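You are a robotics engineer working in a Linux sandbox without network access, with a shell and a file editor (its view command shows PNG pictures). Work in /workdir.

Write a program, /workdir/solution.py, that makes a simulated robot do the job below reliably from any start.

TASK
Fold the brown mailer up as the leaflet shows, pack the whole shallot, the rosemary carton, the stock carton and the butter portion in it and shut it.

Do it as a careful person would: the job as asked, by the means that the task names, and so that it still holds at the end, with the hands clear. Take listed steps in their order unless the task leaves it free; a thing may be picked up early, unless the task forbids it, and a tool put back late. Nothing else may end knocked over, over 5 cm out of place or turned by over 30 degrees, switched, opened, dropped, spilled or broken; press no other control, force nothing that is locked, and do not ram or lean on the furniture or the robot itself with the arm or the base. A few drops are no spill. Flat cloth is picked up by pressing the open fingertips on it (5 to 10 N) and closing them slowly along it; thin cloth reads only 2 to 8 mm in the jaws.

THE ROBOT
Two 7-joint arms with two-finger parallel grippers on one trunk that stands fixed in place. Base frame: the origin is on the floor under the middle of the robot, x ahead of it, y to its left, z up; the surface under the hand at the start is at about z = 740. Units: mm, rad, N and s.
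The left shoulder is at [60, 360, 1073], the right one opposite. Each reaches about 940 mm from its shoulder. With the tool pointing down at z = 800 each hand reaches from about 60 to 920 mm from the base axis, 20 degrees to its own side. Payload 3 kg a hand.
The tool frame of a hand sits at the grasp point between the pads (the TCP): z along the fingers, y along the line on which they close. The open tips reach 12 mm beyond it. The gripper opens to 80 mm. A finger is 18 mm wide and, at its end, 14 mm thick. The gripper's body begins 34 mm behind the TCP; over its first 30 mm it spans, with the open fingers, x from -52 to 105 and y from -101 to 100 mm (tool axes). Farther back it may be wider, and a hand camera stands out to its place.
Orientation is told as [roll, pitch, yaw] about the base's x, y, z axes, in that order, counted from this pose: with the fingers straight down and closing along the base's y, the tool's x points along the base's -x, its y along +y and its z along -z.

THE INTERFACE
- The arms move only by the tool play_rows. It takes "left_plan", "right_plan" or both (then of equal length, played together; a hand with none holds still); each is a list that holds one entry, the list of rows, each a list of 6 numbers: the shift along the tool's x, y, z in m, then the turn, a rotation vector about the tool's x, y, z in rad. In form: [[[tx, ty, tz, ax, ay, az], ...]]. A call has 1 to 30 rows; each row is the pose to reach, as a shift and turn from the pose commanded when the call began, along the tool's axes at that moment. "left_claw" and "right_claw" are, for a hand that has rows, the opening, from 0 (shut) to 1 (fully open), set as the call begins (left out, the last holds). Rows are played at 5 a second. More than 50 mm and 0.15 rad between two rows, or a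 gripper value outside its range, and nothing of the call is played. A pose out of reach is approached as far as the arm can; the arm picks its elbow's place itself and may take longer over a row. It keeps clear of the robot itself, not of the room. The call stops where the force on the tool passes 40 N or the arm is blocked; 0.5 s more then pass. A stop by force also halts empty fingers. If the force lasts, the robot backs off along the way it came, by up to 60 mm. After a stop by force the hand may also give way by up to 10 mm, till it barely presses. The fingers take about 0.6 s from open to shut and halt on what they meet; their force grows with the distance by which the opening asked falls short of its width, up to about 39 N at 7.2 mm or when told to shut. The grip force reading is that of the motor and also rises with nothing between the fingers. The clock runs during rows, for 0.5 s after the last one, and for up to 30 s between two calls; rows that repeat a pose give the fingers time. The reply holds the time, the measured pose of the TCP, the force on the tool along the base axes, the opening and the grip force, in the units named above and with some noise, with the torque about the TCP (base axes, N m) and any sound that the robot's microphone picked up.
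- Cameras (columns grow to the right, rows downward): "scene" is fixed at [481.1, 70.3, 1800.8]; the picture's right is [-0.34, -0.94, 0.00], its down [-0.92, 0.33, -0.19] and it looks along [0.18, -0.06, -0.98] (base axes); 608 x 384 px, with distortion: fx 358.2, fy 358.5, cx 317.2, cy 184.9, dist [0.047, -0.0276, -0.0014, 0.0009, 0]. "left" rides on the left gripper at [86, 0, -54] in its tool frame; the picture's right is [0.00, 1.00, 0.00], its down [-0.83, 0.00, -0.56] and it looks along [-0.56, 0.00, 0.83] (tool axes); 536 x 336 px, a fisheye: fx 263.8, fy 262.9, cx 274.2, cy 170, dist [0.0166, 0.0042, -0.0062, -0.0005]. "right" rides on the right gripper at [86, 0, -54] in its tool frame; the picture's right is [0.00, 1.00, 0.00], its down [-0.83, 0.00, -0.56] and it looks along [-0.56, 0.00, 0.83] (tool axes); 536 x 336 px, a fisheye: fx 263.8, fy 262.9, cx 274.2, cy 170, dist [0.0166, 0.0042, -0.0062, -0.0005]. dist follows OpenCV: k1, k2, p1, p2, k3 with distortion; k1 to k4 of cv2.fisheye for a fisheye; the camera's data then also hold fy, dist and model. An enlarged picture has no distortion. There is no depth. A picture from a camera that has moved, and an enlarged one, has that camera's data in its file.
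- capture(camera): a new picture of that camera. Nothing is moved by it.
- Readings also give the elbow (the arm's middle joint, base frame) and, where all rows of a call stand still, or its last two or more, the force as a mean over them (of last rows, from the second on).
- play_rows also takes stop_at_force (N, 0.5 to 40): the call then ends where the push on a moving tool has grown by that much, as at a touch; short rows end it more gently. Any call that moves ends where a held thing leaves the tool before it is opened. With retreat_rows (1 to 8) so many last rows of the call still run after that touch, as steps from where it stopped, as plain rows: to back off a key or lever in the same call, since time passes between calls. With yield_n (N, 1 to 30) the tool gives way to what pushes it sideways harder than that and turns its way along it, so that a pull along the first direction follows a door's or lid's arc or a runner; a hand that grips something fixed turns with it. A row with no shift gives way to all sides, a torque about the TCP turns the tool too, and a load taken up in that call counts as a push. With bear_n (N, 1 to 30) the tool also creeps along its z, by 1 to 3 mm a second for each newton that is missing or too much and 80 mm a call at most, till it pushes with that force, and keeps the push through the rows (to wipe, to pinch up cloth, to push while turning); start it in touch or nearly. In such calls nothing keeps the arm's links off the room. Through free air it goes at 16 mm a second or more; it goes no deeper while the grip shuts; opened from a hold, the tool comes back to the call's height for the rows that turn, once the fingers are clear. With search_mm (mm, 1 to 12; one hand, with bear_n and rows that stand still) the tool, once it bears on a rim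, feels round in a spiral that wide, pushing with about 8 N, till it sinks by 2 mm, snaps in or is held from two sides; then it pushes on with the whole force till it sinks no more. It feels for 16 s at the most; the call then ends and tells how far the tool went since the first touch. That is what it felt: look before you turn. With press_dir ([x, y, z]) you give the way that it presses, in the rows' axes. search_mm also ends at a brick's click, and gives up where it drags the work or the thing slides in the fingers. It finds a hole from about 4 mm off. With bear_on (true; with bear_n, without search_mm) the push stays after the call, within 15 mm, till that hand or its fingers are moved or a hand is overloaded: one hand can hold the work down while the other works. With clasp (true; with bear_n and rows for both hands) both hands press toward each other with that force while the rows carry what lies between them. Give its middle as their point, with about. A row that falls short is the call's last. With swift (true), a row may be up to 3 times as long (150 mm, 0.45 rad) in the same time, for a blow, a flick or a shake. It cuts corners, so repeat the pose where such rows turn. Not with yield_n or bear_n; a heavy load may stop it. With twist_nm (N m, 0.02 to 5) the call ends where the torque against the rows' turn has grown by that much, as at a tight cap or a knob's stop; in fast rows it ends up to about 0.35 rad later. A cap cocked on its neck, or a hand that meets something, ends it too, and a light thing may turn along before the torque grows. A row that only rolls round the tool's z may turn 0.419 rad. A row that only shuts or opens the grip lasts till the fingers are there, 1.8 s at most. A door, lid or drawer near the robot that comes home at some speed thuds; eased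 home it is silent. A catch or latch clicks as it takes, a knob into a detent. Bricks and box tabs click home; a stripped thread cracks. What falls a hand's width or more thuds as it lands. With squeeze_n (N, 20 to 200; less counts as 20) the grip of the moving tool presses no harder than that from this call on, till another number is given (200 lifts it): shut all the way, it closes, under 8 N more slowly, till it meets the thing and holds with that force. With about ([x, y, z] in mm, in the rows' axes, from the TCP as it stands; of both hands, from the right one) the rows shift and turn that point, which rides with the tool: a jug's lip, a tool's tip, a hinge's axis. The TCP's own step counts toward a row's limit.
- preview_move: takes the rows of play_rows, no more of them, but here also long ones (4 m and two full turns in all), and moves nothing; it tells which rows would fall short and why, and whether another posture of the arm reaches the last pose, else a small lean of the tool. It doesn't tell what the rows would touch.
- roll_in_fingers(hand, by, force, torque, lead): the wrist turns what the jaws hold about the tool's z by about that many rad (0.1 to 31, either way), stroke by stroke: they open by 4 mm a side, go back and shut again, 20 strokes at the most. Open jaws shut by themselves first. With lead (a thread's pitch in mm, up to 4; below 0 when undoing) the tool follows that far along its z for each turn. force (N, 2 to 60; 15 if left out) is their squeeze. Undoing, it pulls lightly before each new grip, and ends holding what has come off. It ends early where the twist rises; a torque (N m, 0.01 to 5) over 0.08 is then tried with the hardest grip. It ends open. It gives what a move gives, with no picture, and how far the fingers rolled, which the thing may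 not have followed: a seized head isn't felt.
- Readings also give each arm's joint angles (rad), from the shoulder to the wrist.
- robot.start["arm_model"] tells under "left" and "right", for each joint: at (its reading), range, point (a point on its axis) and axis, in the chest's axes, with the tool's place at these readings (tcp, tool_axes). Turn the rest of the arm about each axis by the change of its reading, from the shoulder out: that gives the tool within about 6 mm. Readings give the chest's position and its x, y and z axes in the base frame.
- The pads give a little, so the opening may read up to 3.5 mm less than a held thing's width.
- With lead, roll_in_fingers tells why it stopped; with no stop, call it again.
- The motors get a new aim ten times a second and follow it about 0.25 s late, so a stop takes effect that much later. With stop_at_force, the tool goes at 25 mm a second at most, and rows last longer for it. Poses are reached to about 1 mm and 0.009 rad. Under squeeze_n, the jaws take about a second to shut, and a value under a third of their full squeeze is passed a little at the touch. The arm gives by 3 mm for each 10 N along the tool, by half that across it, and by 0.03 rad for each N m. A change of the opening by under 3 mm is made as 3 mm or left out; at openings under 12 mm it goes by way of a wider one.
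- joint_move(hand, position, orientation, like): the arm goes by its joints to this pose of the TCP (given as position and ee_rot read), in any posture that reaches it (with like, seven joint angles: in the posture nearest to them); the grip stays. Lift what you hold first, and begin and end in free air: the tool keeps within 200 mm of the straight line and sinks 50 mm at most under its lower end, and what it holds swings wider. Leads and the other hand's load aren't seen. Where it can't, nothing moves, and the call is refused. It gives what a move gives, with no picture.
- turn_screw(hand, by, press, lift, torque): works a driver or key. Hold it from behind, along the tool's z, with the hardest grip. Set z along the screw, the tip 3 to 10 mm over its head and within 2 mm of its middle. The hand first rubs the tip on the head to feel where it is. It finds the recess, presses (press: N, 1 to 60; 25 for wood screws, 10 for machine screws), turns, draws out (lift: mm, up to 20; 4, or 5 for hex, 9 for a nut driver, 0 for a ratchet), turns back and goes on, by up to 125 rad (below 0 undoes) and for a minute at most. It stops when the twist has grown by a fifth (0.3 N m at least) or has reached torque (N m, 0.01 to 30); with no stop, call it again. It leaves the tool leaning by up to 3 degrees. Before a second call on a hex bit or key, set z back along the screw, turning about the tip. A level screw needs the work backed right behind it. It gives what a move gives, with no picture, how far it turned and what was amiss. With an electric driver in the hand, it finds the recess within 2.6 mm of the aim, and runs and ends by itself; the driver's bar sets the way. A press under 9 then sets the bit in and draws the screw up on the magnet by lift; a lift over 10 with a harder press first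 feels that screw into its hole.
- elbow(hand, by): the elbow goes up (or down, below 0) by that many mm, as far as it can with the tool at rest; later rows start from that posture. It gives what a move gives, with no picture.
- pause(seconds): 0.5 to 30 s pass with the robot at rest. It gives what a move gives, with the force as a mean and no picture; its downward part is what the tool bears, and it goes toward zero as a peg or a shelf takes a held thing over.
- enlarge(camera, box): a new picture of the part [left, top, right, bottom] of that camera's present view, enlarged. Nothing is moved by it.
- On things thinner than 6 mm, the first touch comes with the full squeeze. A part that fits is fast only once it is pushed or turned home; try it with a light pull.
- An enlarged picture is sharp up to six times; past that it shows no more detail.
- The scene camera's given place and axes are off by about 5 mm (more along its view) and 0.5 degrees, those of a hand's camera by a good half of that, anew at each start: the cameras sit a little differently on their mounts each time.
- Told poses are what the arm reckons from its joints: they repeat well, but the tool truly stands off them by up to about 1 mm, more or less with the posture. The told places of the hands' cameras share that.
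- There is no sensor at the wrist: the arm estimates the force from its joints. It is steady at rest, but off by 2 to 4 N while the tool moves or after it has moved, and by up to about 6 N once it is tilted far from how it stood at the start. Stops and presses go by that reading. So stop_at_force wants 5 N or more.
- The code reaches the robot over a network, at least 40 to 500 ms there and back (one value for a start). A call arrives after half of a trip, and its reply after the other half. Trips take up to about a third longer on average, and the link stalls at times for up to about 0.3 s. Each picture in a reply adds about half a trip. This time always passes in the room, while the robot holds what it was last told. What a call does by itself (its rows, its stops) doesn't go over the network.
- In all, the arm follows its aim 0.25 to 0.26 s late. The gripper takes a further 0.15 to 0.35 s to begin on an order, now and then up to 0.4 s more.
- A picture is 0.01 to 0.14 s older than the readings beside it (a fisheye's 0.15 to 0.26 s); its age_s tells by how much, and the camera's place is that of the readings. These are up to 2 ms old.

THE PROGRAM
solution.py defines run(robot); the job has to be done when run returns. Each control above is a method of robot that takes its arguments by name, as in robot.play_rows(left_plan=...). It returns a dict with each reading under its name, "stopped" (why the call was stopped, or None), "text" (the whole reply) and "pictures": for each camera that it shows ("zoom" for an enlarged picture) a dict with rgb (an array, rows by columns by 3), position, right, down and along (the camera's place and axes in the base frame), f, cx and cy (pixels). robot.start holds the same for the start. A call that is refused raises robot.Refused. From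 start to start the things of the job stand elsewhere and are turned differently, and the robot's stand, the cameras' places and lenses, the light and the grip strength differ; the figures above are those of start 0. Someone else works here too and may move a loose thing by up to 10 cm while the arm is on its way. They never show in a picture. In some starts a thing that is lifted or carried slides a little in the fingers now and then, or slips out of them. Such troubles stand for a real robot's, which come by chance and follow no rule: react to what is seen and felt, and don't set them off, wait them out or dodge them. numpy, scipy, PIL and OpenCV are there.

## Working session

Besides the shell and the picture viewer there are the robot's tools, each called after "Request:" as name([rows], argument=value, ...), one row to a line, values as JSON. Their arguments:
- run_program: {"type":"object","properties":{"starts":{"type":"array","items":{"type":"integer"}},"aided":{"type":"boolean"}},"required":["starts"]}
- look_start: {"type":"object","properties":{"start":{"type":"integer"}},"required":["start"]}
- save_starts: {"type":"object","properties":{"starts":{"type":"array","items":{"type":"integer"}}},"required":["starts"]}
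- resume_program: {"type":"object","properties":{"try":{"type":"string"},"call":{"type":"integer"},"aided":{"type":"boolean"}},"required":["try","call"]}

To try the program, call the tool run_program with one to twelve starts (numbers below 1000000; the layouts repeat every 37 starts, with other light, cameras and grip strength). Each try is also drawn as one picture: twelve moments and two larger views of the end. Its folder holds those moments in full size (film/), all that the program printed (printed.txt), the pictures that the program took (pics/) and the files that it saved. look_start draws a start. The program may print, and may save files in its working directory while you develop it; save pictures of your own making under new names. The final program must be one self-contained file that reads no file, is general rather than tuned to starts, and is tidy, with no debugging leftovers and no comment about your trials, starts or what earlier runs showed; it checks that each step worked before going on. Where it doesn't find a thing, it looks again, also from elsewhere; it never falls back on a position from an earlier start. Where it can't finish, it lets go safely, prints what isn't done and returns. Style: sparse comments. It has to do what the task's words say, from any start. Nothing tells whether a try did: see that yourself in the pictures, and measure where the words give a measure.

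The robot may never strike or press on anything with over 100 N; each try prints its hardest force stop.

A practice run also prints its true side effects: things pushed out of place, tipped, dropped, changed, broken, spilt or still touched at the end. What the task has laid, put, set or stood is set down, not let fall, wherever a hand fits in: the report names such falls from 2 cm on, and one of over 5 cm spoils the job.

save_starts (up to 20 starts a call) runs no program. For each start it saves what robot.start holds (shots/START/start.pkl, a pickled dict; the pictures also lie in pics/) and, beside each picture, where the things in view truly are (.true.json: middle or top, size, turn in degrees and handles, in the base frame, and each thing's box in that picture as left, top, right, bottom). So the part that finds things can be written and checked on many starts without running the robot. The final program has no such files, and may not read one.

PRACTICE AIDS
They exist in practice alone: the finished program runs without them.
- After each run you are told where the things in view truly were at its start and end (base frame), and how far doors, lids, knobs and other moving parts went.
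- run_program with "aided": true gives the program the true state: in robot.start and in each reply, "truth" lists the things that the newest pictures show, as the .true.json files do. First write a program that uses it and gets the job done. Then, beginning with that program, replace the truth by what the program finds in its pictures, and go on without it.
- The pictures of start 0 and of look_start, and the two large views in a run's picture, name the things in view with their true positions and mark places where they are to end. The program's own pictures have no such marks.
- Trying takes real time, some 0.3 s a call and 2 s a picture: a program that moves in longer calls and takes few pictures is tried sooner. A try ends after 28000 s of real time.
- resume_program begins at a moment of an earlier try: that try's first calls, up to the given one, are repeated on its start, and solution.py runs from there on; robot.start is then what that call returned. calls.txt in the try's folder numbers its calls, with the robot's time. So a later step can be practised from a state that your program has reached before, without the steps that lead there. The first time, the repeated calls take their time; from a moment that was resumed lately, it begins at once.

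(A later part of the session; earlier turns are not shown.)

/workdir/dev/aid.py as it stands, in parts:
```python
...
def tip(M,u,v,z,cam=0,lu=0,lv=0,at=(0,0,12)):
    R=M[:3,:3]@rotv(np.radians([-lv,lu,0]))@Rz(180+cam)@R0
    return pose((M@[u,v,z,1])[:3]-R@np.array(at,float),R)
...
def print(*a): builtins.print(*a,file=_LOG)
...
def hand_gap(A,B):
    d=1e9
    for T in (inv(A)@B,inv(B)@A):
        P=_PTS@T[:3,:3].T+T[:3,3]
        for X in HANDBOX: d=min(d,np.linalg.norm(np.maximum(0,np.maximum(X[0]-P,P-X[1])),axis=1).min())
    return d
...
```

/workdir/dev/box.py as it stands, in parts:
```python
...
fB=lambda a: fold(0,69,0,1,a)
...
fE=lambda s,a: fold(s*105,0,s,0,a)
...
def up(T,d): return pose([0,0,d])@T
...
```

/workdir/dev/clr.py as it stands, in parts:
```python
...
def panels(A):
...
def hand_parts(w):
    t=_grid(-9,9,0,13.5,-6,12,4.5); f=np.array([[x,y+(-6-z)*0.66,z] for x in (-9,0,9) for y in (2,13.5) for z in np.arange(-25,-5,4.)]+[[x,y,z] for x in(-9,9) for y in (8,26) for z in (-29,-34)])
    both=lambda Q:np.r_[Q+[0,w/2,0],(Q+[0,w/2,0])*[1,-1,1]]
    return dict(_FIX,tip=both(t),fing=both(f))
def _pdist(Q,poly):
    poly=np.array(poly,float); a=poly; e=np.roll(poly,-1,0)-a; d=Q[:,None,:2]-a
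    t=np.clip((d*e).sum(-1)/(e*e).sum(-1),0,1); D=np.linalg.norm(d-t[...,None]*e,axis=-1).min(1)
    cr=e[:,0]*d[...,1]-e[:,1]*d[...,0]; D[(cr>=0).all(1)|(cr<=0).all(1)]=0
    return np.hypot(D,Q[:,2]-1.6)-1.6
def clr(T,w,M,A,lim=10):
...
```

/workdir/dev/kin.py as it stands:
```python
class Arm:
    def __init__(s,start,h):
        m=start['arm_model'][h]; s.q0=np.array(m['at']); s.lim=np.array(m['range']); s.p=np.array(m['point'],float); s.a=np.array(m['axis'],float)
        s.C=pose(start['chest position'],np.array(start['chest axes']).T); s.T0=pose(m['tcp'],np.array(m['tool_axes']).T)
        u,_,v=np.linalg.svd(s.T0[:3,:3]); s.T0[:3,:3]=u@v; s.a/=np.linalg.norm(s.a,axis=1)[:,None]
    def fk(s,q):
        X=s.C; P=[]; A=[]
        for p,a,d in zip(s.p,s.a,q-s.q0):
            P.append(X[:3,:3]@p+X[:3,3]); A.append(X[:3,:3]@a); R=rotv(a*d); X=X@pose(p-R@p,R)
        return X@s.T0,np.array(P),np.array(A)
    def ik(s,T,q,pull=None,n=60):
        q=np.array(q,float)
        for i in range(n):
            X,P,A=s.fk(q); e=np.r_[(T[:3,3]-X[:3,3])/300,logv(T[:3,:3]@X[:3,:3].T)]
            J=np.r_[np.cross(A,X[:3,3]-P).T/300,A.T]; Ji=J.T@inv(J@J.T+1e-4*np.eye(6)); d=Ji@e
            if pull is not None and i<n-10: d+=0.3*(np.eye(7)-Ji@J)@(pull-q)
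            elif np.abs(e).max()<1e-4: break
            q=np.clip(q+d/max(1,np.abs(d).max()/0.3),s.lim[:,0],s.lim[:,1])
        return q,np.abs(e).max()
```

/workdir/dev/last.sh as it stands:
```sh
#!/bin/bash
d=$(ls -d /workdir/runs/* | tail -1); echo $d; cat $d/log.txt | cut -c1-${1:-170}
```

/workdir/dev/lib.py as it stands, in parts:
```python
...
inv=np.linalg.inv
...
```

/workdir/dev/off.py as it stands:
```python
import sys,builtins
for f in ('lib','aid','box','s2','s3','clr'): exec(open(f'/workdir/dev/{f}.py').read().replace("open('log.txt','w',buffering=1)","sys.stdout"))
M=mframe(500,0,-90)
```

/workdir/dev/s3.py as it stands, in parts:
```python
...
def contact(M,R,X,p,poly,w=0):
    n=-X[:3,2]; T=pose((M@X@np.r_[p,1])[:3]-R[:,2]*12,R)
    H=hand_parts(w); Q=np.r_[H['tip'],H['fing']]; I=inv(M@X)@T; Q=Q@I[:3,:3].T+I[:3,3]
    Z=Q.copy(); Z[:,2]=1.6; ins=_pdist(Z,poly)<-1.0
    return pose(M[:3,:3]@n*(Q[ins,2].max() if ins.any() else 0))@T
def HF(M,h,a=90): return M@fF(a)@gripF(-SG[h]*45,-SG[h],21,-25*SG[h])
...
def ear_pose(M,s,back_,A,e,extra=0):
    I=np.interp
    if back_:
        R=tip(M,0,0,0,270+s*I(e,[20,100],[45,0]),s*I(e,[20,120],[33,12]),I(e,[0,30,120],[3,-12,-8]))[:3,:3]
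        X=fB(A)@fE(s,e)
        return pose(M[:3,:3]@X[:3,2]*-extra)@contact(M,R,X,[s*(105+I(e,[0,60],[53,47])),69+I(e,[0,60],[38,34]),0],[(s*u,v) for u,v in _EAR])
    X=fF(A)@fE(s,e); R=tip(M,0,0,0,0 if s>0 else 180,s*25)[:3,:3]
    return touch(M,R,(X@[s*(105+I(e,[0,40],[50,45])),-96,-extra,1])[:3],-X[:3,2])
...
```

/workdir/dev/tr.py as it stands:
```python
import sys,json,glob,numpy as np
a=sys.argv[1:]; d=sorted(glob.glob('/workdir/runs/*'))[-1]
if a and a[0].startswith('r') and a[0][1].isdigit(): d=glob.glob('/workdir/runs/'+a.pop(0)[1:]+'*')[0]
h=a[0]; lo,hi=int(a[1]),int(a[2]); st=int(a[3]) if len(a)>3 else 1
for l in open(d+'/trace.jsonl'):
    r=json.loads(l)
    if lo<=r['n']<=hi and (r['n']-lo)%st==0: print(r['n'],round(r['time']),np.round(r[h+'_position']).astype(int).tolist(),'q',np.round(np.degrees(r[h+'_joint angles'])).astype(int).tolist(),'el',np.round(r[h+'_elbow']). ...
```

Request:
resume_program(try="055_start5", call=163, aided=true)

```text
start 5: the program ran to its end; ended at 504 s after 8 calls; force stops 0; side effects: none; picture: runs/056_start5/film.png
truly, at the start (base frame, mm): brown mailer middle [613.0, 9.0, 742.0], turned -172.0 degrees; whole shallot middle [640.0, 304.0, 755.0], turned -166.0 degrees; brown mailer inside top [614.0, 5.0, 743.0], turned -172.0 degrees; rosemary carton middle [480.0, 249.0, 751.0], turned -50.0 degrees; stock carton middle [588.0, -419.0, 751.0], turned 68.0 degrees; butter portion middle [448.0, -336.0, 751.0], turned 58.0 degrees; brown mailer right lid wing middle [523.0, -208.0, 742.0], turned to 0.0 degrees (shut 90.0, open 0.0); brown mailer front wall middle [599.0, 108.0, 742.0], turned to -0.0 degrees (shut 90.0, open 0.0); brown mailer lid middle [642.0, -189.0, 742.0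], turned to -0.0 degrees (shut 90.0, open 0.0); brown mailer tuck flap middle [655.0, -283.0, 742.0], turned to 0.0 degrees (shut 90.0, open 0.0); brown mailer left front ear middle [734.0, 126.0, 742.0], turned to -0.0 degrees (shut 90.0, open 0.0); brown mailer right back ear middle [493.0, -109.0, 742.0], turned to -0.0 degrees (shut 90.0, open 0.0); brown mailer right front ear middle [465.0, 88.0, 742.0], turned to -0.0 degrees (shut 90.0, open 0.0); brown mailer back wall middle [628.0, -91.0, 742.0], turned to 0.0 degrees (shut 90.0, open 0.0); brown mailer left outer wall middle [752.0, 29.0, 742.0], turned to 0.0 degrees (shut 90.0, open 0.0); brown mailer right outer wall middle [475.0, -11.0, 742.0], turned to 0.0 degrees (shut 90.0, open 0.0)
truly, at the end (base frame, mm): brown mailer middle [500.0, -3.0, 741.0], turned -90.0 degrees; whole shallot middle [690.0, 369.0, 755.0], turned 180.0 degrees; brown mailer inside top [504.0, -3.0, 743.0], turned -90.0 degrees; rosemary carton middle [541.0, 389.0, 751.0], turned 0.0 degrees; stock carton middle [588.0, -419.0, 751.0], turned 68.0 degrees; butter portion middle [439.0, -410.0, 751.0], turned 0.0 degrees; brown mailer left front ear middle [461.0, 108.0, 772.0], turned to 79.4 degrees (shut 90.0, open 0.0); brown mailer left lid wing middle [575.0, 118.0, 874.0], turned to 0.0 degrees (shut 90.0, open 0.0); brown mailer left wall top middle [500.0, 172.0, 742.0], turned to -0.1 degrees (shut 90.0, open 0.0); brown mailer left inner wall middle [500.0, 207.0, 742.0], turned to -0.0 degrees (shut 90.0, open 0.0); brown mailer left outer wall middle [500.0, 137.0, 742.0], turned to 0.2 degrees (shut 90.0, open 0.0); brown mailer left back ear middle [539.0, 107.0, 773.0], turned to 81.7 degrees (shut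 90.0, open 0.0); brown mailer front wall middle [431.0, -2.0, 773.0], turned to 89.9 degrees (shut 90.0, open 0.0); brown mailer lid middle [575.0, -3.0, 872.0], turned to -0.5 degrees (shut 90.0, open 0.0); brown mailer tuck flap middle [580.0, -3.0, 967.0], turned to -0.0 degrees (shut 90.0, open 0.0); brown mailer right lid wing middle [558.0, -116.0, 875.0], turned to 44.9 degrees (shut 90.0, open 0.0)
truly, parts that move: brown mailer right lid wing turns from 90 (shut) to 0 (open) degrees: 0 at the start, 0 to 96.4 on the way, 44.9 at the end; brown mailer front wall turns from 90 (shut) to 0 (open) degrees: -0 at the start, -0 to 90.5 on the way, 89.9 at the end; brown mailer lid turns from 90 (shut) to 0 (open) degrees: -0 at the start, -0.5 to -0 on the way, -0.5 at the end; brown mailer tuck flap turns from 90 (shut) to 0 (open) degrees: 0 at the start, 0 to 0 on the way, -0 at the end; brown mailer left front ear turns from 90 (shut) to 0 (open) degrees: -0 at the start, -0 to 79.7 on the way, 79.4 at the end; brown mailer right back ear turns from 90 (shut) to 0 (open) degrees: -0 at the start, -0 to 116.5 on the way, 89.6 at the end; brown mailer right front ear turns from 90 (shut) to 0 (open) degrees: -0 at the start, -0 to 138.5 on the way, 89.6 at the end; brown mailer back wall turns from 90 (shut) to 0 (open) degrees: 0 at the start, 0 to 87.6 on the way, 87.6 at the end
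```

```bash
cd /workdir; dev/last.sh 200; python3 dev/tr.py left 0 20; python3 dev/tr.py right 0 1
```

```text
/workdir/runs/056_start5
SHORT left 54 0.18 left hand out of reach, approached as far as the arm can: row 1 (row 1: joint 6, 7 at its end (1 is at the shoulder); short by 11.0 mm and 0.035 rad)
SHORT left 105 0.37 left hand out of reach, approached as far as the arm can: row 1 (row 1: joint 6, 7 at its end (1 is at the shoulder); short by 12.0 mm and 0.035 rad)
SHORT left 158 0.56 left hand out of reach, approached as far as the arm can: row 1 (row 1: joint 6, 7 at its end (1 is at the shoulder); short by 19.0 mm and 0.07 rad)
1 494 [432, 43, 794] q [160, -59, -112, 123, 107, -32, -178] el [356, 387, 1208] F [0, 2, 16] 
2 496 [431, 42, 795] q [160, -60, -112, 122, 107, -33, -178] el [357, 388, 1206] F [1, -1, 0] 
3 497 [431, 42, 795] q [160, -60, -112, 122, 107, -33, -178] el [357, 388, 1206] F [2, -1, 0] 
4 499 [431, 85, 886] q [150, -44, -108, 122, 140, -33, -206] el [306, 410, 1282] F [1, -1, -1] 
5 500 [432, 146, 899] q [146, -33, -112, 125, 153, -32, -210] el [266, 409, 1321] F [1, -2, 1] 
6 502 [432, 155, 900] q [145, -32, -112, 126, 153, -33, -208] el [260, 409, 1326] F [0, -1, -2] left hand out of reach, approached as far as the arm can: ro
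7 503 [432, 166, 902] q [143, -30, -112, 127, 153, -33, -207] el [255, 410, 1330] F [0, -1, -1] left hand out of reach, approached as far as the arm can: ro
8 504 [431, 175, 903] q [143, -28, -113, 127, 156, -33, -208] el [249, 407, 1335] F [0, -3, 0] left hand out of reach, approached as far as the arm can: ro
1 494 [441, -331, 942] q [-108, 43, 108, 154, -52, 56, -3] el [74, -573, 1321] F [1, 2, 0] 
```

```bash
cd /workdir; cat > solution.py <<'E'
def run(robot):
    robot.pause(seconds=25)
E
```

```text
(no output)
```

Request:
run_program(starts=[0,1,2,3,5,13])

```text
start 0: the program ran to its end; ended at 26 s after 1 calls; force stops 0; side effects: none; picture: runs/057_start0/film.png
truly, at the start (base frame, mm): brown mailer middle [540.0, 45.0, 742.0], turned 157.0 degrees; whole shallot middle [436.0, 274.0, 755.0], turned -157.0 degrees; brown mailer inside top [539.0, 41.0, 743.0], turned 157.0 degrees; rosemary carton middle [722.0, 196.0, 751.0], turned 0.0 degrees; stock carton middle [484.0, -410.0, 751.0], turned -32.0 degrees; butter portion middle [678.0, -366.0, 751.0], turned 178.0 degrees; brown mailer left lid wing middle [575.0, -187.0, 742.0], turned to 0.0 degrees (shut 90.0, open 0.0); brown mailer tuck flap middle [427.0, -227.0, 742.0], turned to 0.0 degrees (shut 90.0, open 0.0); brown mailer lid middle [464.0, -139.0, 742.0], turned to -0.0 degrees (shut 90.0, open 0.0); brown mailer front wall middle [579.0, 138.0, 742.0], turned to -0.0 degrees (shut 90.0, open 0.0); brown mailer left back ear middle [628.0, -99.0, 742.0], turned to -0.0 degrees (shut 90.0, open 0.0); brown mailer right front ear middle [453.0, 189.0, 742.0], turned to -0.0 degrees (shut 90.0, open 0.0); brown mailer back wall middle [502.0, -48.0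, 742.0], turned to 0.0 degrees (shut 90.0, open 0.0); brown mailer left front ear middle [704.0, 85.0, 742.0], turned to -0.0 degrees (shut 90.0, open 0.0); brown mailer right lid wing middle [352.0, -95.0, 742.0], turned to 0.0 degrees (shut 90.0, open 0.0); decaf pod middle [482.0, 520.0, 762.0], turned 60.0 degrees
truly, at the end (base frame, mm): brown mailer middle [540.0, 45.0, 742.0], turned 157.0 degrees; whole shallot middle [436.0, 274.0, 755.0], turned -157.0 degrees; brown mailer inside top [539.0, 41.0, 743.0], turned 157.0 degrees; rosemary carton middle [722.0, 196.0, 751.0], turned 0.0 degrees; stock carton middle [484.0, -410.0, 751.0], turned -32.0 degrees; butter portion middle [678.0, -366.0, 751.0], turned 178.0 degrees; brown mailer left lid wing middle [575.0, -187.0, 742.0], turned to 0.0 degrees (shut 90.0, open 0.0); brown mailer tuck flap middle [427.0, -227.0, 742.0], turned to 0.0 degrees (shut 90.0, open 0.0); brown mailer lid middle [464.0, -139.0, 742.0], turned to -0.0 degrees (shut 90.0, open 0.0); brown mailer front wall middle [579.0, 138.0, 742.0], turned to -0.0 degrees (shut 90.0, open 0.0); brown mailer left back ear middle [628.0, -99.0, 742.0], turned to -0.0 degrees (shut 90.0, open 0.0); brown mailer right front ear middle [453.0, 189.0, 742.0], turned to -0.0 degrees (shut 90.0, open 0.0); brown mailer back wall middle [502.0, -48.0, 742.0], turned to 0.0 degrees (shut 90.0, open 0.0); brown mailer left front ear middle [704.0, 85.0, 742.0], turned to -0.0 degrees (shut 90.0, open 0.0); brown mailer right lid wing middle [352.0, -95.0, 742.0], turned to 0.0 degrees (shut 90.0, open 0.0); decaf pod middle [482.0, 520.0, 762.0], turned 60.0 degrees
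truly, parts that move: brown mailer left lid wing turns from 90 (shut) to 0 (open) degrees: 0 at the start, 0 to 0 on the way, 0 at the end; brown mailer tuck flap turns from 90 (shut) to 0 (open) degrees: 0 at the start, 0 to 0 on the way, 0 at the end; brown mailer lid turns from 90 (shut) to 0 (open) degrees: -0 at the start, -0 to -0 on the way, -0 at the end; brown mailer front wall turns from 90 (shut) to 0 (open) degrees: -0 at the start, -0 to -0 on the way, -0 at the end; brown mailer left back ear turns from 90 (shut) to 0 (open) degrees: -0 at the start, -0 to -0 on the way, -0 at the end; brown mailer right front ear turns from 90 (shut) to 0 (open) degrees: -0 at the start, -0 to -0 on the way, -0 at the end; brown mailer back wall turns from 90 (shut) to 0 (open) degrees: 0 at the start, 0 to 0 on the way, 0 at the end; brown mailer left front ear turns from 90 (shut) to 0 (open) degrees: -0 at the start, -0 to -0 on the way, -0 at the end

start 1: the program ran to its end; ended at 26 s after 1 calls; force stops 0; side effects: none; picture: runs/057_start1/film.png
truly, at the start (base frame, mm): brown mailer middle [496.0, 154.0, 742.0], turned -120.0 degrees; whole shallot middle [331.0, 360.0, 755.0], turned -51.0 degrees; brown mailer inside top [499.0, 152.0, 743.0], turned -120.0 degrees; rosemary carton middle [703.0, 419.0, 751.0], turned -87.0 degrees; stock carton middle [458.0, -288.0, 751.0], turned 17.0 degrees; butter portion middle [640.0, -271.0, 751.0], turned 4.0 degrees; brown mailer left inner wall middle [601.0, 335.0, 742.0], turned to -0.0 degrees (shut 90.0, open 0.0); brown mailer left wall top middle [583.0, 305.0, 742.0], turned to -0.0 degrees (shut 90.0, open 0.0); brown mailer left front ear middle [478.0, 321.0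, 742.0], turned to -0.0 degrees (shut 90.0, open 0.0); brown mailer left outer wall middle [566.0, 275.0, 742.0], turned to 0.0 degrees (shut 90.0, open 0.0); brown mailer left back ear middle [650.0, 222.0, 742.0], turned to -0.0 degrees (shut 90.0, open 0.0); brown mailer front wall middle [409.0, 204.0, 742.0], turned to -0.0 degrees (shut 90.0, open 0.0); brown mailer right lid wing middle [609.0, -51.0, 742.0], turned to 0.0 degrees (shut 90.0, open 0.0); brown mailer tuck flap middle [751.0, 6.0, 742.0], turned to 0.0 degrees (shut 90.0, open 0.0); brown mailer back wall middle [583.0, 103.0, 742.0], turned to 0.0 degrees (shut 90.0, open 0.0); decaf pod middle [432.0, 620.0, 762.0], turned 60.0 degrees
truly, at the end (base frame, mm): brown mailer middle [496.0, 154.0, 742.0], turned -120.0 degrees; whole shallot middle [331.0, 360.0, 755.0], turned -51.0 degrees; brown mailer inside top [499.0, 152.0, 743.0], turned -120.0 degrees; rosemary carton middle [703.0, 419.0, 751.0], turned -87.0 degrees; stock carton middle [458.0, -288.0, 751.0], turned 17.0 degrees; butter portion middle [640.0, -271.0, 751.0], turned 4.0 degrees; brown mailer left inner wall middle [601.0, 335.0, 742.0], turned to -0.0 degrees (shut 90.0, open 0.0); brown mailer left wall top middle [583.0, 305.0, 742.0], turned to -0.0 degrees (shut 90.0, open 0.0); brown mailer left front ear middle [478.0, 321.0, 742.0], turned to -0.0 degrees (shut 90.0, open 0.0); brown mailer left outer wall middle [566.0, 275.0, 742.0], turned to 0.0 degrees (shut 90.0, open 0.0); brown mailer left back ear middle [650.0, 222.0, 742.0], turned to -0.0 degrees (shut 90.0, open 0.0); brown mailer front wall middle [409.0, 204.0, 742.0], turned to -0.0 degrees (shut 90.0, open 0.0); brown mailer right lid wing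 middle [609.0, -51.0, 742.0], turned to 0.0 degrees (shut 90.0, open 0.0); brown mailer tuck flap middle [751.0, 6.0, 742.0], turned to 0.0 degrees (shut 90.0, open 0.0); brown mailer back wall middle [583.0, 103.0, 742.0], turned to 0.0 degrees (shut 90.0, open 0.0); decaf pod middle [432.0, 620.0, 762.0], turned 60.0 degrees
truly, parts that move: brown mailer left inner wall turns from 90 (shut) to 0 (open) degrees: -0 at the start, -0 to -0 on the way, -0 at the end; brown mailer left wall top turns from 90 (shut) to 0 (open) degrees: -0 at the start, -0 to -0 on the way, -0 at the end; brown mailer left front ear turns from 90 (shut) to 0 (open) degrees: -0 at the start, -0 to -0 on the way, -0 at the end; brown mailer left outer wall turns from 90 (shut) to 0 (open) degrees: 0 at the start, 0 to 0 on the way, 0 at the end; brown mailer left back ear turns from 90 (shut) to 0 (open) degrees: -0 at the start, -0 to -0 on the way, -0 at the end; brown mailer front wall turns from 90 (shut) to 0 (open) degrees: -0 at the start, -0 to -0 on the way, -0 at the end; brown mailer right lid wing turns from 90 (shut) to 0 (open) degrees: 0 at the start, 0 to 0 on the way, 0 at the end; brown mailer tuck flap turns from 90 (shut) to 0 (open) degrees: 0 at the start, 0 to 0 on the way, 0 at the end

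start 2: the program ran to its end; ended at 26 s after 1 calls; force stops 0; side effects: none; picture: runs/057_start2/film.png
truly, at the start (base frame, mm): brown mailer middle [454.0, -10.0, 742.0], turned -111.0 degrees; whole shallot middle [430.0, 252.0, 755.0], turned -5.0 degrees; brown mailer inside top [458.0, -12.0, 743.0], turned -111.0 degrees; rosemary carton middle [629.0, 366.0, 751.0], turned 141.0 degrees; stock carton middle [574.0, -332.0, 751.0], turned -78.0 degrees; butter portion middle [371.0, -479.0, 751.0], turned 121.0 degrees; brown mailer left inner wall middle [531.0, 184.0, 742.0], turned to -0.0 degrees (shut 90.0, open 0.0); brown mailer left wall top middle [518.0, 152.0, 742.0], turned to -0.0 degrees (shut 90.0, open 0.0); brown mailer left back ear middle [596.0, 80.0, 742.0], turned to -0.0 degrees (shut 90.0, open 0.0); brown mailer right back ear middle [497.0, -173.0, 742.0], turned to -0.0 degrees (shut 90.0, open 0.0); brown mailer right lid wing middle [598.0, -196.0, 742.0], turned to 0.0 degrees (shut 90.0, open 0.0); brown mailer left outer wall middle [505.0, 120.0, 742.0], turned to 0.0 degrees (shut 90.0, open 0.0); brown mailer right inner wall middle [378.0, -205.0, 742.0], turned to -0.0 degrees (shut 90.0, open 0.0); brown mailer left lid wing middle [686.0, 29.0, 742.0], turned to 0.0 degrees (shut 90.0, open 0.0); brown mailer right wall top middle [391.0, -173.0, 742.0], turned to -0.0 degrees (shut 90.0, open 0.0); brown mailer right outer wall middle [404.0, -141.0, 742.0], turned to 0.0 degrees (shut 90.0, open 0.0)
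truly, at the end (base frame, mm): brown mailer middle [454.0, -10.0, 742.0], turned -111.0 degrees; whole shallot middle [430.0, 252.0, 755.0], turned -5.0 degrees; brown mailer inside top [458.0, -12.0, 743.0], turned -111.0 degrees; rosemary carton middle [629.0, 366.0, 751.0], turned 141.0 degrees; stock carton middle [574.0, -332.0, 751.0], turned -78.0 degrees; butter portion middle [371.0, -479.0, 751.0], turned 121.0 degrees; brown mailer left inner wall middle [531.0, 184.0, 742.0], turned to -0.0 degrees (shut 90.0, open 0.0); brown mailer left wall top middle [518.0, 152.0, 742.0], turned to -0.0 degrees (shut 90.0, open 0.0); brown mailer left back ear middle [596.0, 80.0, 742.0], turned to -0.0 degrees (shut 90.0, open 0.0); brown mailer right back ear middle [497.0, -173.0, 742.0], turned to -0.0 degrees (shut 90.0, open 0.0); brown mailer right lid wing middle [598.0, -196.0, 742.0], turned to 0.0 degrees (shut 90.0, open 0.0); brown mailer left outer wall middle [505.0, 120.0, 742.0], turned to 0.0 degrees (shut 90.0, open 0.0); brown mailer right inner wall middle [378.0, -205.0, 742.0], turned to -0.0 degrees (shut 90.0, open 0.0); brown mailer left lid wing middle [686.0, 29.0, 742.0], turned to 0.0 degrees (shut 90.0, open 0.0); brown mailer right wall top middle [391.0, -173.0, 742.0], turned to -0.0 degrees (shut 90.0, open 0.0); brown mailer right outer wall middle [404.0, -141.0, 742.0], turned to 0.0 degrees (shut 90.0, open 0.0)
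truly, parts that move: brown mailer left inner wall turns from 90 (shut) to 0 (open) degrees: -0 at the start, -0 to -0 on the way, -0 at the end; brown mailer left wall top turns from 90 (shut) to 0 (open) degrees: -0 at the start, -0 to -0 on the way, -0 at the end; brown mailer left back ear turns from 90 (shut) to 0 (open) degrees: -0 at the start, -0 to -0 on the way, -0 at the end; brown mailer right back ear turns from 90 (shut) to 0 (open) degrees: -0 at the start, -0 to -0 on the way, -0 at the end; brown mailer right lid wing turns from 90 (shut) to 0 (open) degrees: 0 at the start, 0 to 0 on the way, 0 at the end; brown mailer left outer wall turns from 90 (shut) to 0 (open) degrees: 0 at the start, 0 to 0 on the way, 0 at the end; brown mailer right inner wall turns from 90 (shut) to 0 (open) degrees: -0 at the start, -0 to -0 on the way, -0 at the end; brown mailer left lid wing turns from 90 (shut) to 0 (open) degrees: 0 at the start, 0 to 0 on the way, 0 at the end

start 3: the program ran to its end; ended at 26 s after 1 calls; force stops 0; side effects: none; picture: runs/057_start3/film.png
truly, at the start (base frame, mm): brown mailer middle [413.0, -94.0, 741.0], turned -76.0 degrees; whole shallot middle [450.0, 390.0, 755.0], turned 126.0 degrees; brown mailer inside top [417.0, -93.0, 743.0], turned -76.0 degrees; rosemary carton middle [673.0, 286.0, 751.0], turned -140.0 degrees; stock carton middle [358.0, -385.0, 751.0], turned -173.0 degrees; butter portion middle [736.0, -320.0, 751.0], turned -29.0 degrees; brown mailer right inner wall middle [465.0, -296.0, 741.0], turned to 0.0 degrees (shut 90.0, open 0.0); brown mailer right back ear middle [543.0, -201.0, 741.0], turned to 0.0 degrees (shut 90.0, open 0.0); brown mailer right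 wall top middle [456.0, -263.0, 741.0], turned to 0.0 degrees (shut 90.0, open 0.0); brown mailer right lid wing middle [638.0, -161.0, 741.0], turned to 0.0 degrees (shut 90.0, open 0.0); brown mailer right outer wall middle [448.0, -229.0, 741.0], turned to 0.0 degrees (shut 90.0, open 0.0); brown mailer left lid wing middle [579.0, 73.0, 741.0], turned to 0.0 degrees (shut 90.0, open 0.0); brown mailer left back ear middle [476.0, 63.0, 741.0], turned to 0.0 degrees (shut 90.0, open 0.0); brown mailer right front ear middle [351.0, -250.0, 741.0], turned to -0.0 degrees (shut 90.0, open 0.0); purple basil seedling middle [550.0, -620.0, 791.0], turned -90.0 degrees; brown mailer back wall middle [511.0, -69.0, 741.0], turned to -0.0 degrees (shut 90.0, open 0.0)
truly, at the end (base frame, mm): brown mailer middle [413.0, -94.0, 741.0], turned -76.0 degrees; whole shallot middle [450.0, 390.0, 755.0], turned 126.0 degrees; brown mailer inside top [417.0, -93.0, 743.0], turned -76.0 degrees; rosemary carton middle [673.0, 286.0, 751.0], turned -140.0 degrees; stock carton middle [358.0, -385.0, 751.0], turned -173.0 degrees; butter portion middle [736.0, -320.0, 751.0], turned -29.0 degrees; brown mailer right inner wall middle [465.0, -296.0, 741.0], turned to 0.0 degrees (shut 90.0, open 0.0); brown mailer right back ear middle [543.0, -201.0, 741.0], turned to 0.0 degrees (shut 90.0, open 0.0); brown mailer right wall top middle [456.0, -263.0, 741.0], turned to 0.0 degrees (shut 90.0, open 0.0); brown mailer right lid wing middle [638.0, -161.0, 741.0], turned to 0.0 degrees (shut 90.0, open 0.0); brown mailer right outer wall middle [448.0, -229.0, 741.0], turned to 0.0 degrees (shut 90.0, open 0.0); brown mailer left lid wing middle [579.0, 73.0, 741.0], turned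 to 0.0 degrees (shut 90.0, open 0.0); brown mailer left back ear middle [476.0, 63.0, 741.0], turned to 0.0 degrees (shut 90.0, open 0.0); brown mailer right front ear middle [351.0, -250.0, 741.0], turned to -0.0 degrees (shut 90.0, open 0.0); purple basil seedling middle [550.0, -620.0, 791.0], turned -90.0 degrees; brown mailer back wall middle [511.0, -69.0, 741.0], turned to -0.0 degrees (shut 90.0, open 0.0)
truly, parts that move: brown mailer right inner wall turns from 90 (shut) to 0 (open) degrees: 0 at the start, 0 to 0 on the way, 0 at the end; brown mailer right back ear turns from 90 (shut) to 0 (open) degrees: 0 at the start, 0 to 0 on the way, 0 at the end; brown mailer right wall top turns from 90 (shut) to 0 (open) degrees: 0 at the start, 0 to 0 on the way, 0 at the end; brown mailer right lid wing turns from 90 (shut) to 0 (open) degrees: 0 at the start, 0 to 0 on the way, 0 at the end; brown mailer right outer wall turns from 90 (shut) to 0 (open) degrees: 0 at the start, 0 to 0 on the way, 0 at the end; brown mailer left lid wing turns from 90 (shut) to 0 (open) degrees: 0 at the start, 0 to 0 on the way, 0 at the end; brown mailer left back ear turns from 90 (shut) to 0 (open) degrees: 0 at the start, 0 to 0 on the way, 0 at the end; brown mailer right front ear turns from 90 (shut) to 0 (open) degrees: -0 at the start, -0 to -0 on the way, -0 at the end

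start 5: the program ran to its end; ended at 26 s after 1 calls; force stops 0; side effects: none; picture: runs/057_start5/film.png
truly, at the start (base frame, mm): brown mailer middle [613.0, 9.0, 742.0], turned -172.0 degrees; whole shallot middle [640.0, 304.0, 755.0], turned -166.0 degrees; brown mailer inside top [614.0, 5.0, 743.0], turned -172.0 degrees; rosemary carton middle [480.0, 249.0, 751.0], turned -50.0 degrees; stock carton middle [588.0, -419.0, 751.0], turned 68.0 degrees; butter portion middle [448.0, -336.0, 751.0], turned 58.0 degrees; brown mailer right lid wing middle [523.0, -208.0, 742.0], turned to 0.0 degrees (shut 90.0, open 0.0); brown mailer front wall middle [599.0, 108.0, 742.0], turned to -0.0 degrees (shut 90.0, open 0.0); brown mailer lid middle [642.0, -189.0, 742.0], turned to -0.0 degrees (shut 90.0, open 0.0); brown mailer tuck flap middle [655.0, -283.0, 742.0], turned to 0.0 degrees (shut 90.0, open 0.0); brown mailer left front ear middle [734.0, 126.0, 742.0], turned to -0.0 degrees (shut 90.0, open 0.0); brown mailer right back ear middle [493.0, -109.0, 742.0], turned to -0.0 degrees (shut 90.0, open 0.0); brown mailer right front ear middle [465.0, 88.0, 742.0], turned to -0.0 degrees (shut 90.0, open 0.0); brown mailer back wall middle [628.0, -91.0, 742.0], turned to 0.0 degrees (shut 90.0, open 0.0); brown mailer left outer wall middle [752.0, 29.0, 742.0], turned to 0.0 degrees (shut 90.0, open 0.0); brown mailer right outer wall middle [475.0, -11.0, 742.0], turned to 0.0 degrees (shut 90.0, open 0.0)
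truly, at the end (base frame, mm): brown mailer middle [613.0, 9.0, 742.0], turned -172.0 degrees; whole shallot middle [640.0, 304.0, 755.0], turned -166.0 degrees; brown mailer inside top [614.0, 5.0, 743.0], turned -172.0 degrees; rosemary carton middle [480.0, 249.0, 751.0], turned -50.0 degrees; stock carton middle [588.0, -419.0, 751.0], turned 68.0 degrees; butter portion middle [448.0, -336.0, 751.0], turned 58.0 degrees; brown mailer right lid wing middle [523.0, -208.0, 742.0], turned to 0.0 degrees (shut 90.0, open 0.0); brown mailer front wall middle [599.0, 108.0, 742.0], turned to -0.0 degrees (shut 90.0, open 0.0); brown mailer lid middle [642.0, -189.0, 742.0], turned to -0.0 degrees (shut 90.0, open 0.0); brown mailer tuck flap middle [655.0, -283.0, 742.0], turned to 0.0 degrees (shut 90.0, open 0.0); brown mailer left front ear middle [734.0, 126.0, 742.0], turned to -0.0 degrees (shut 90.0, open 0.0); brown mailer right back ear middle [493.0, -109.0, 742.0], turned to -0.0 degrees (shut 90.0, open 0.0); brown mailer right front ear middle [465.0, 88.0, 742.0], turned to -0.0 degrees (shut 90.0, open 0.0); brown mailer back wall middle [628.0, -91.0, 742.0], turned to 0.0 degrees (shut 90.0, open 0.0); brown mailer left outer wall middle [752.0, 29.0, 742.0], turned to 0.0 degrees (shut 90.0, open 0.0); brown mailer right outer wall middle [475.0, -11.0, 742.0], turned to 0.0 degrees (shut 90.0, open 0.0)
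truly, parts that move: brown mailer right lid wing turns from 90 (shut) to 0 (open) degrees: 0 at the start, 0 to 0 on the way, 0 at the end; brown mailer front wall turns from 90 (shut) to 0 (open) degrees: -0 at the start, -0 to -0 on the way, -0 at the end; brown mailer lid turns from 90 (shut) to 0 (open) degrees: -0 at the start, -0 to -0 on the way, -0 at the end; brown mailer tuck flap turns from 90 (shut) to 0 (open) degrees: 0 at the start, 0 to 0 on the way, 0 at the end; brown mailer left front ear turns from 90 (shut) to 0 (open) degrees: -0 at the start, -0 to -0 on the way, -0 at the end; brown mailer right back ear turns from 90 (shut) to 0 (open) degrees: -0 at the start, -0 to -0 on the way, -0 at the end; brown mailer right front ear turns from 90 (shut) to 0 (open) degrees: -0 at the start, -0 to -0 on the way, -0 at the end; brown mailer back wall turns from 90 (shut) to 0 (open) degrees: 0 at the start, 0 to 0 on the way, 0 at the end

start 13: the program ran to its end; ended at 26 s after 1 calls; force stops 0; side effects: none; picture: runs/057_start13/film.png
truly, at the start (base frame, mm): brown mailer middle [535.0, -75.0, 742.0], turned -6.0 degrees; whole shallot middle [411.0, 268.0, 755.0], turned -104.0 degrees; brown mailer inside top [535.0, -71.0, 743.0], turned -6.0 degrees; rosemary carton middle [661.0, 370.0, 751.0], turned 109.0 degrees; stock carton middle [399.0, -344.0, 751.0], turned 152.0 degrees; butter portion middle [673.0, -362.0, 751.0], turned 8.0 degrees; brown mailer lid middle [555.0, 123.0, 742.0], turned to -0.0 degrees (shut 90.0, open 0.0); brown mailer tuck flap middle [565.0, 218.0, 742.0], turned to 0.0 degrees (shut 90.0, open 0.0); brown mailer left lid wing middle [436.0, 138.0, 742.0], turned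 to 0.0 degrees (shut 90.0, open 0.0); brown mailer front wall middle [525.0, -175.0, 742.0], turned to -0.0 degrees (shut 90.0, open 0.0); brown mailer right front ear middle [660.0, -188.0, 742.0], turned to -0.0 degrees (shut 90.0, open 0.0); brown mailer back wall middle [545.0, 25.0, 742.0], turned to -0.0 degrees (shut 90.0, open 0.0); purple basil seedling middle [600.0, -570.0, 791.0], turned -90.0 degrees; rosemary seedling middle [505.0, -570.0, 791.0], turned -90.0 degrees; brown mailer left back ear middle [410.0, 38.0, 742.0], turned to -0.0 degrees (shut 90.0, open 0.0); brown mailer right lid wing middle [676.0, 113.0, 742.0], turned to -0.0 degrees (shut 90.0, open 0.0)
truly, at the end (base frame, mm): brown mailer middle [535.0, -75.0, 742.0], turned -6.0 degrees; whole shallot middle [411.0, 268.0, 755.0], turned -104.0 degrees; brown mailer inside top [535.0, -71.0, 743.0], turned -6.0 degrees; rosemary carton middle [661.0, 370.0, 751.0], turned 109.0 degrees; stock carton middle [399.0, -344.0, 751.0], turned 152.0 degrees; butter portion middle [673.0, -362.0, 751.0], turned 8.0 degrees; brown mailer lid middle [555.0, 123.0, 742.0], turned to -0.0 degrees (shut 90.0, open 0.0); brown mailer tuck flap middle [565.0, 218.0, 742.0], turned to 0.0 degrees (shut 90.0, open 0.0); brown mailer left lid wing middle [436.0, 138.0, 742.0], turned to 0.0 degrees (shut 90.0, open 0.0); brown mailer front wall middle [525.0, -175.0, 742.0], turned to -0.0 degrees (shut 90.0, open 0.0); brown mailer right front ear middle [660.0, -188.0, 742.0], turned to -0.0 degrees (shut 90.0, open 0.0); brown mailer back wall middle [545.0, 25.0, 742.0], turned to -0.0 degrees (shut 90.0, open 0.0); purple basil seedling middle [600.0, -570.0, 791.0], turned -90.0 degrees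; rosemary seedling middle [505.0, -570.0, 791.0], turned -90.0 degrees; brown mailer left back ear middle [410.0, 38.0, 742.0], turned to -0.0 degrees (shut 90.0, open 0.0); brown mailer right lid wing middle [676.0, 113.0, 742.0], turned to -0.0 degrees (shut 90.0, open 0.0)
truly, parts that move: brown mailer lid turns from 90 (shut) to 0 (open) degrees: -0 at the start, -0 to -0 on the way, -0 at the end; brown mailer tuck flap turns from 90 (shut) to 0 (open) degrees: 0 at the start, 0 to 0 on the way, 0 at the end; brown mailer left lid wing turns from 90 (shut) to 0 (open) degrees: 0 at the start, 0 to 0 on the way, 0 at the end; brown mailer front wall turns from 90 (shut) to 0 (open) degrees: -0 at the start, -0 to -0 on the way, -0 at the end; brown mailer right front ear turns from 90 (shut) to 0 (open) degrees: -0 at the start, -0 to -0 on the way, -0 at the end; brown mailer back wall turns from 90 (shut) to 0 (open) degrees: -0 at the start, -0 to -0 on the way, -0 at the end; brown mailer left back ear turns from 90 (shut) to 0 (open) degrees: -0 at the start, -0 to -0 on the way, -0 at the end; brown mailer right lid wing turns from 90 (shut) to 0 (open) degrees: -0 at the start, -0 to -0 on the way, -0 at the end
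```

```bash
cd /workdir; for d in $(ls -d runs/* | tail -6); do ls -l --time-style=full-iso $d/* | awk '{print $7,$9}' | cut -c1-8,19- | grep -v 00:00:00 | tr '\n' ' '; stat -c '%w %z' $d; done
```

```text
08:26:46 runs/057_start0/printed.txt 08:26:46 runs/057_start0/solution.py             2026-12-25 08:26:46.034749474 +0000 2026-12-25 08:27:25.134747718 +0000
08:25:53 runs/057_start1/printed.txt 08:25:52 runs/057_start1/solution.py             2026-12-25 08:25:52.574751875 +0000 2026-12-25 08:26:40.950749702 +0000
08:25:53 runs/057_start13/printed.txt 08:25:52 runs/057_start13/solution.py             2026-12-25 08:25:52.910751860 +0000 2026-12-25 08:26:38.242749824 +0000
08:26:48 runs/057_start2/printed.txt 08:26:47 runs/057_start2/solution.py             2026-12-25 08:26:47.522749407 +0000 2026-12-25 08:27:33.186747357 +0000
08:25:52 runs/057_start3/printed.txt 08:25:51 runs/057_start3/solution.py             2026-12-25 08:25:51.710751914 +0000 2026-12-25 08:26:40.822749708 +0000
08:25:53 runs/057_start5/printed.txt 08:25:52 runs/057_start5/solution.py             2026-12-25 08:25:52.942751858 +0000 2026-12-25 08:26:44.514749542 +0000
```

```bash
cd /workdir
cat > /tmp/t.py <<'E'
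exec(open('/workdir/dev/off.py').read())
np.set_printoptions(precision=2,suppress=True)
for e in range(0,136,10):
    T=ear_pose(M,1,True,68,e)
    print(e,[{k:v for k,v in clr(T,0,M,dict(F=90,B=B,RBe=e,RFe=82),16).items() if 'RBe' not in k} for B in (66,78)])
E
python3 /tmp/t.py
```

```text
0 [{'bbox-RW': 11}, {'body-RW': 5}]
10 [{'bbox-RW': 2}, {'body-RW': 15}]
20 [{'bbox-RW': 11}, {'bbox-RW': 6}]
30 [{}, {'bbox-RW': 2}]
40 [{}, {'bbox-RW': 3}]
50 [{}, {'bbox-RW': 4}]
60 [{}, {'bbox-RW': 4}]
70 [{}, {'bbox-RW': 7}]
80 [{}, {'bbox-RW': 7}]
90 [{}, {'bbox-RW': 9}]
100 [{}, {'bbox-RW': 10}]
110 [{}, {'bbox-lid': 14, 'bbox-RW': 11}]
120 [{}, {'bbox-lid': 11, 'bbox-RW': 10}]
130 [{}, {'bbox-lid': 8, 'bbox-RW': 7}]
```

```bash
cd /workdir; cat > /tmp/t.py <<'E'
exec(open('/workdir/dev/off.py').read())
import itertools
HP=hand_parts(0); Qs=np.concatenate([HP[k] for k in ('body','bbox','cam','l7','fing')]); Qs=Qs[Qs[:,2]>-200]
def fast(T,A,keys):
    X=inv(M)@T; Q=Qs@X[:3,:3].T+X[:3,3]; PN=panels(A); d=Q[:,2].min()
    for k in keys:
        F,poly=PN[k]; I=inv(F); Z=Q@I[:3,:3].T+I[:3,3]; Z=Z[np.abs(Z[:,2])<26]
        if len(Z): d=min(d,_pdist(Z,poly).min())
    return d
def P(e,cam,lu,lv,A=72,s=1):
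    I=np.interp; R=tip(M,0,0,0,270+s*cam,s*lu,lv)[:3,:3]; X=fB(A)@fE(s,e)
    return contact(M,R,X,[s*(105+I(e,[0,60],[53,47])),69+I(e,[0,60],[38,34]),0],[(s*u,v) for u,v in _EAR])
H=up(HF(M,'left'),-7)
for e in (-10,10,30,50,70,90,110,135):
    res=[]
    for cam,lu,lv in itertools.product((0,15,30,45,60),(10,20,30,40),(-30,-20,-10,0,10)):
        T=P(e,cam,lu,lv); d=min(fast(T,dict(F=90,B=B,RFe=82),('lid','RW','B','F','RFe')) for B in (65,72,80))
        res.append((round(d),cam,lu,lv,T))
    res.sort(key=lambda r:-r[0]); print(e,[(r[:4],round(hand_gap(r[4],H))) for r in res[:9]],flush=True)
E
time python3 /tmp/t.py
```

```text
Traceback (most recent call last):
  File "/tmp/t.py", line 19, in <module>
    res.sort(key=lambda r:-r[0]); print(e,[(r[:4],round(hand_gap(r[4],H))) for r in res[:9]],flush=True)
                                  ~~~~~^^^^^^^^^^^^^^^^^^^^^^^^^^^^^^^^^^^^^^^^^^^^^^^^^^^^^^^^^^^^^^^^^
TypeError: print() got an unexpected keyword argument 'flush'

real	0m1.257s
user	0m1.395s
sys	0m0.048s
```

```bash
cd /workdir; sed -i 's/,flush=True//' /tmp/t.py; time python3 /tmp/t.py
```

```text
-10 [((8, 45, 40, -10), 149), ((8, 60, 40, 10), 169), ((3, 60, 40, 0), 166), ((2, 45, 40, 0), 156), ((1, 60, 40, -10), 158), ((0, 45, 30, -20), 128), ((0, 45, 30, -10), 133), ((0, 60, 30, -20), 141), ((0, 60, 30, 10), 157)]
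10 [((11, 30, 40, -20), 148), ((11, 30, 40, -10), 153), ((11, 45, 40, -10), 154), ((10, 30, 30, -20), 131), ((9, 45, 40, 0), 162), ((8, 60, 40, -10), 155), ((7, 60, 40, 0), 163), ((7, 60, 40, 10), 172), ((6, 15, 30, -30), 132)]
30 [((17, 15, 30, -30), 127), ((17, 15, 30, -20), 126), ((17, 30, 40, -20), 138), ((17, 30, 40, -10), 144), ((15, 0, 20, -30), 116), ((15, 0, 30, -20), 130), ((14, 0, 30, -30), 128), ((14, 15, 30, -10), 130), ((12, 30, 30, -30), 126)]
50 [((24, 15, 30, -30), 106), ((21, 30, 40, -20), 123), ((19, 0, 30, -30), 109), ((19, 0, 30, -20), 115), ((19, 0, 30, -10), 123), ((18, 0, 20, -30), 104), ((18, 15, 20, -30), 102), ((18, 30, 30, -30), 105), ((16, 30, 20, -30), 100)]
70 [((29, 15, 20, -30), 80), ((28, 0, 20, -30), 81), ((28, 15, 30, -30), 88), ((26, 15, 10, -30), 74), ((23, 0, 10, -30), 75), ((23, 30, 40, -20), 107), ((22, 0, 30, -30), 91), ((20, 45, 30, -20), 95), ((19, 15, 30, -20), 92)]
90 [((23, 15, 10, -30), 54), ((23, 15, 20, -30), 63), ((23, 15, 30, -30), 70), ((23, 30, 10, -20), 59), ((23, 30, 20, -20), 67), ((22, 0, 30, -20), 80), ((22, 30, 30, -20), 77), ((22, 30, 40, -20), 90), ((22, 60, 40, -10), 104)]
110 [((26, 30, 10, -20), 42), ((26, 30, 20, -20), 49), ((26, 30, 30, -20), 59), ((22, 15, 20, -20), 47), ((22, 15, 30, -30), 52), ((22, 30, 40, -20), 72), ((21, 45, 30, -20), 57), ((20, 15, 30, -20), 57), ((20, 30, 20, -30), 45)]
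135 [((16, 30, 30, -30), 37), ((15, 30, 30, -20), 41), ((13, 30, 20, -30), 29), ((13, 30, 20, -20), 34), ((12, 30, 40, -20), 52), ((10, 30, 10, -20), 25), ((9, 30, 40, -30), 45), ((8, 30, 10, -30), 18), ((8, 45, 40, -20), 50)]
real	0m4.140s
user	0m4.287s
sys	0m0.048s
```

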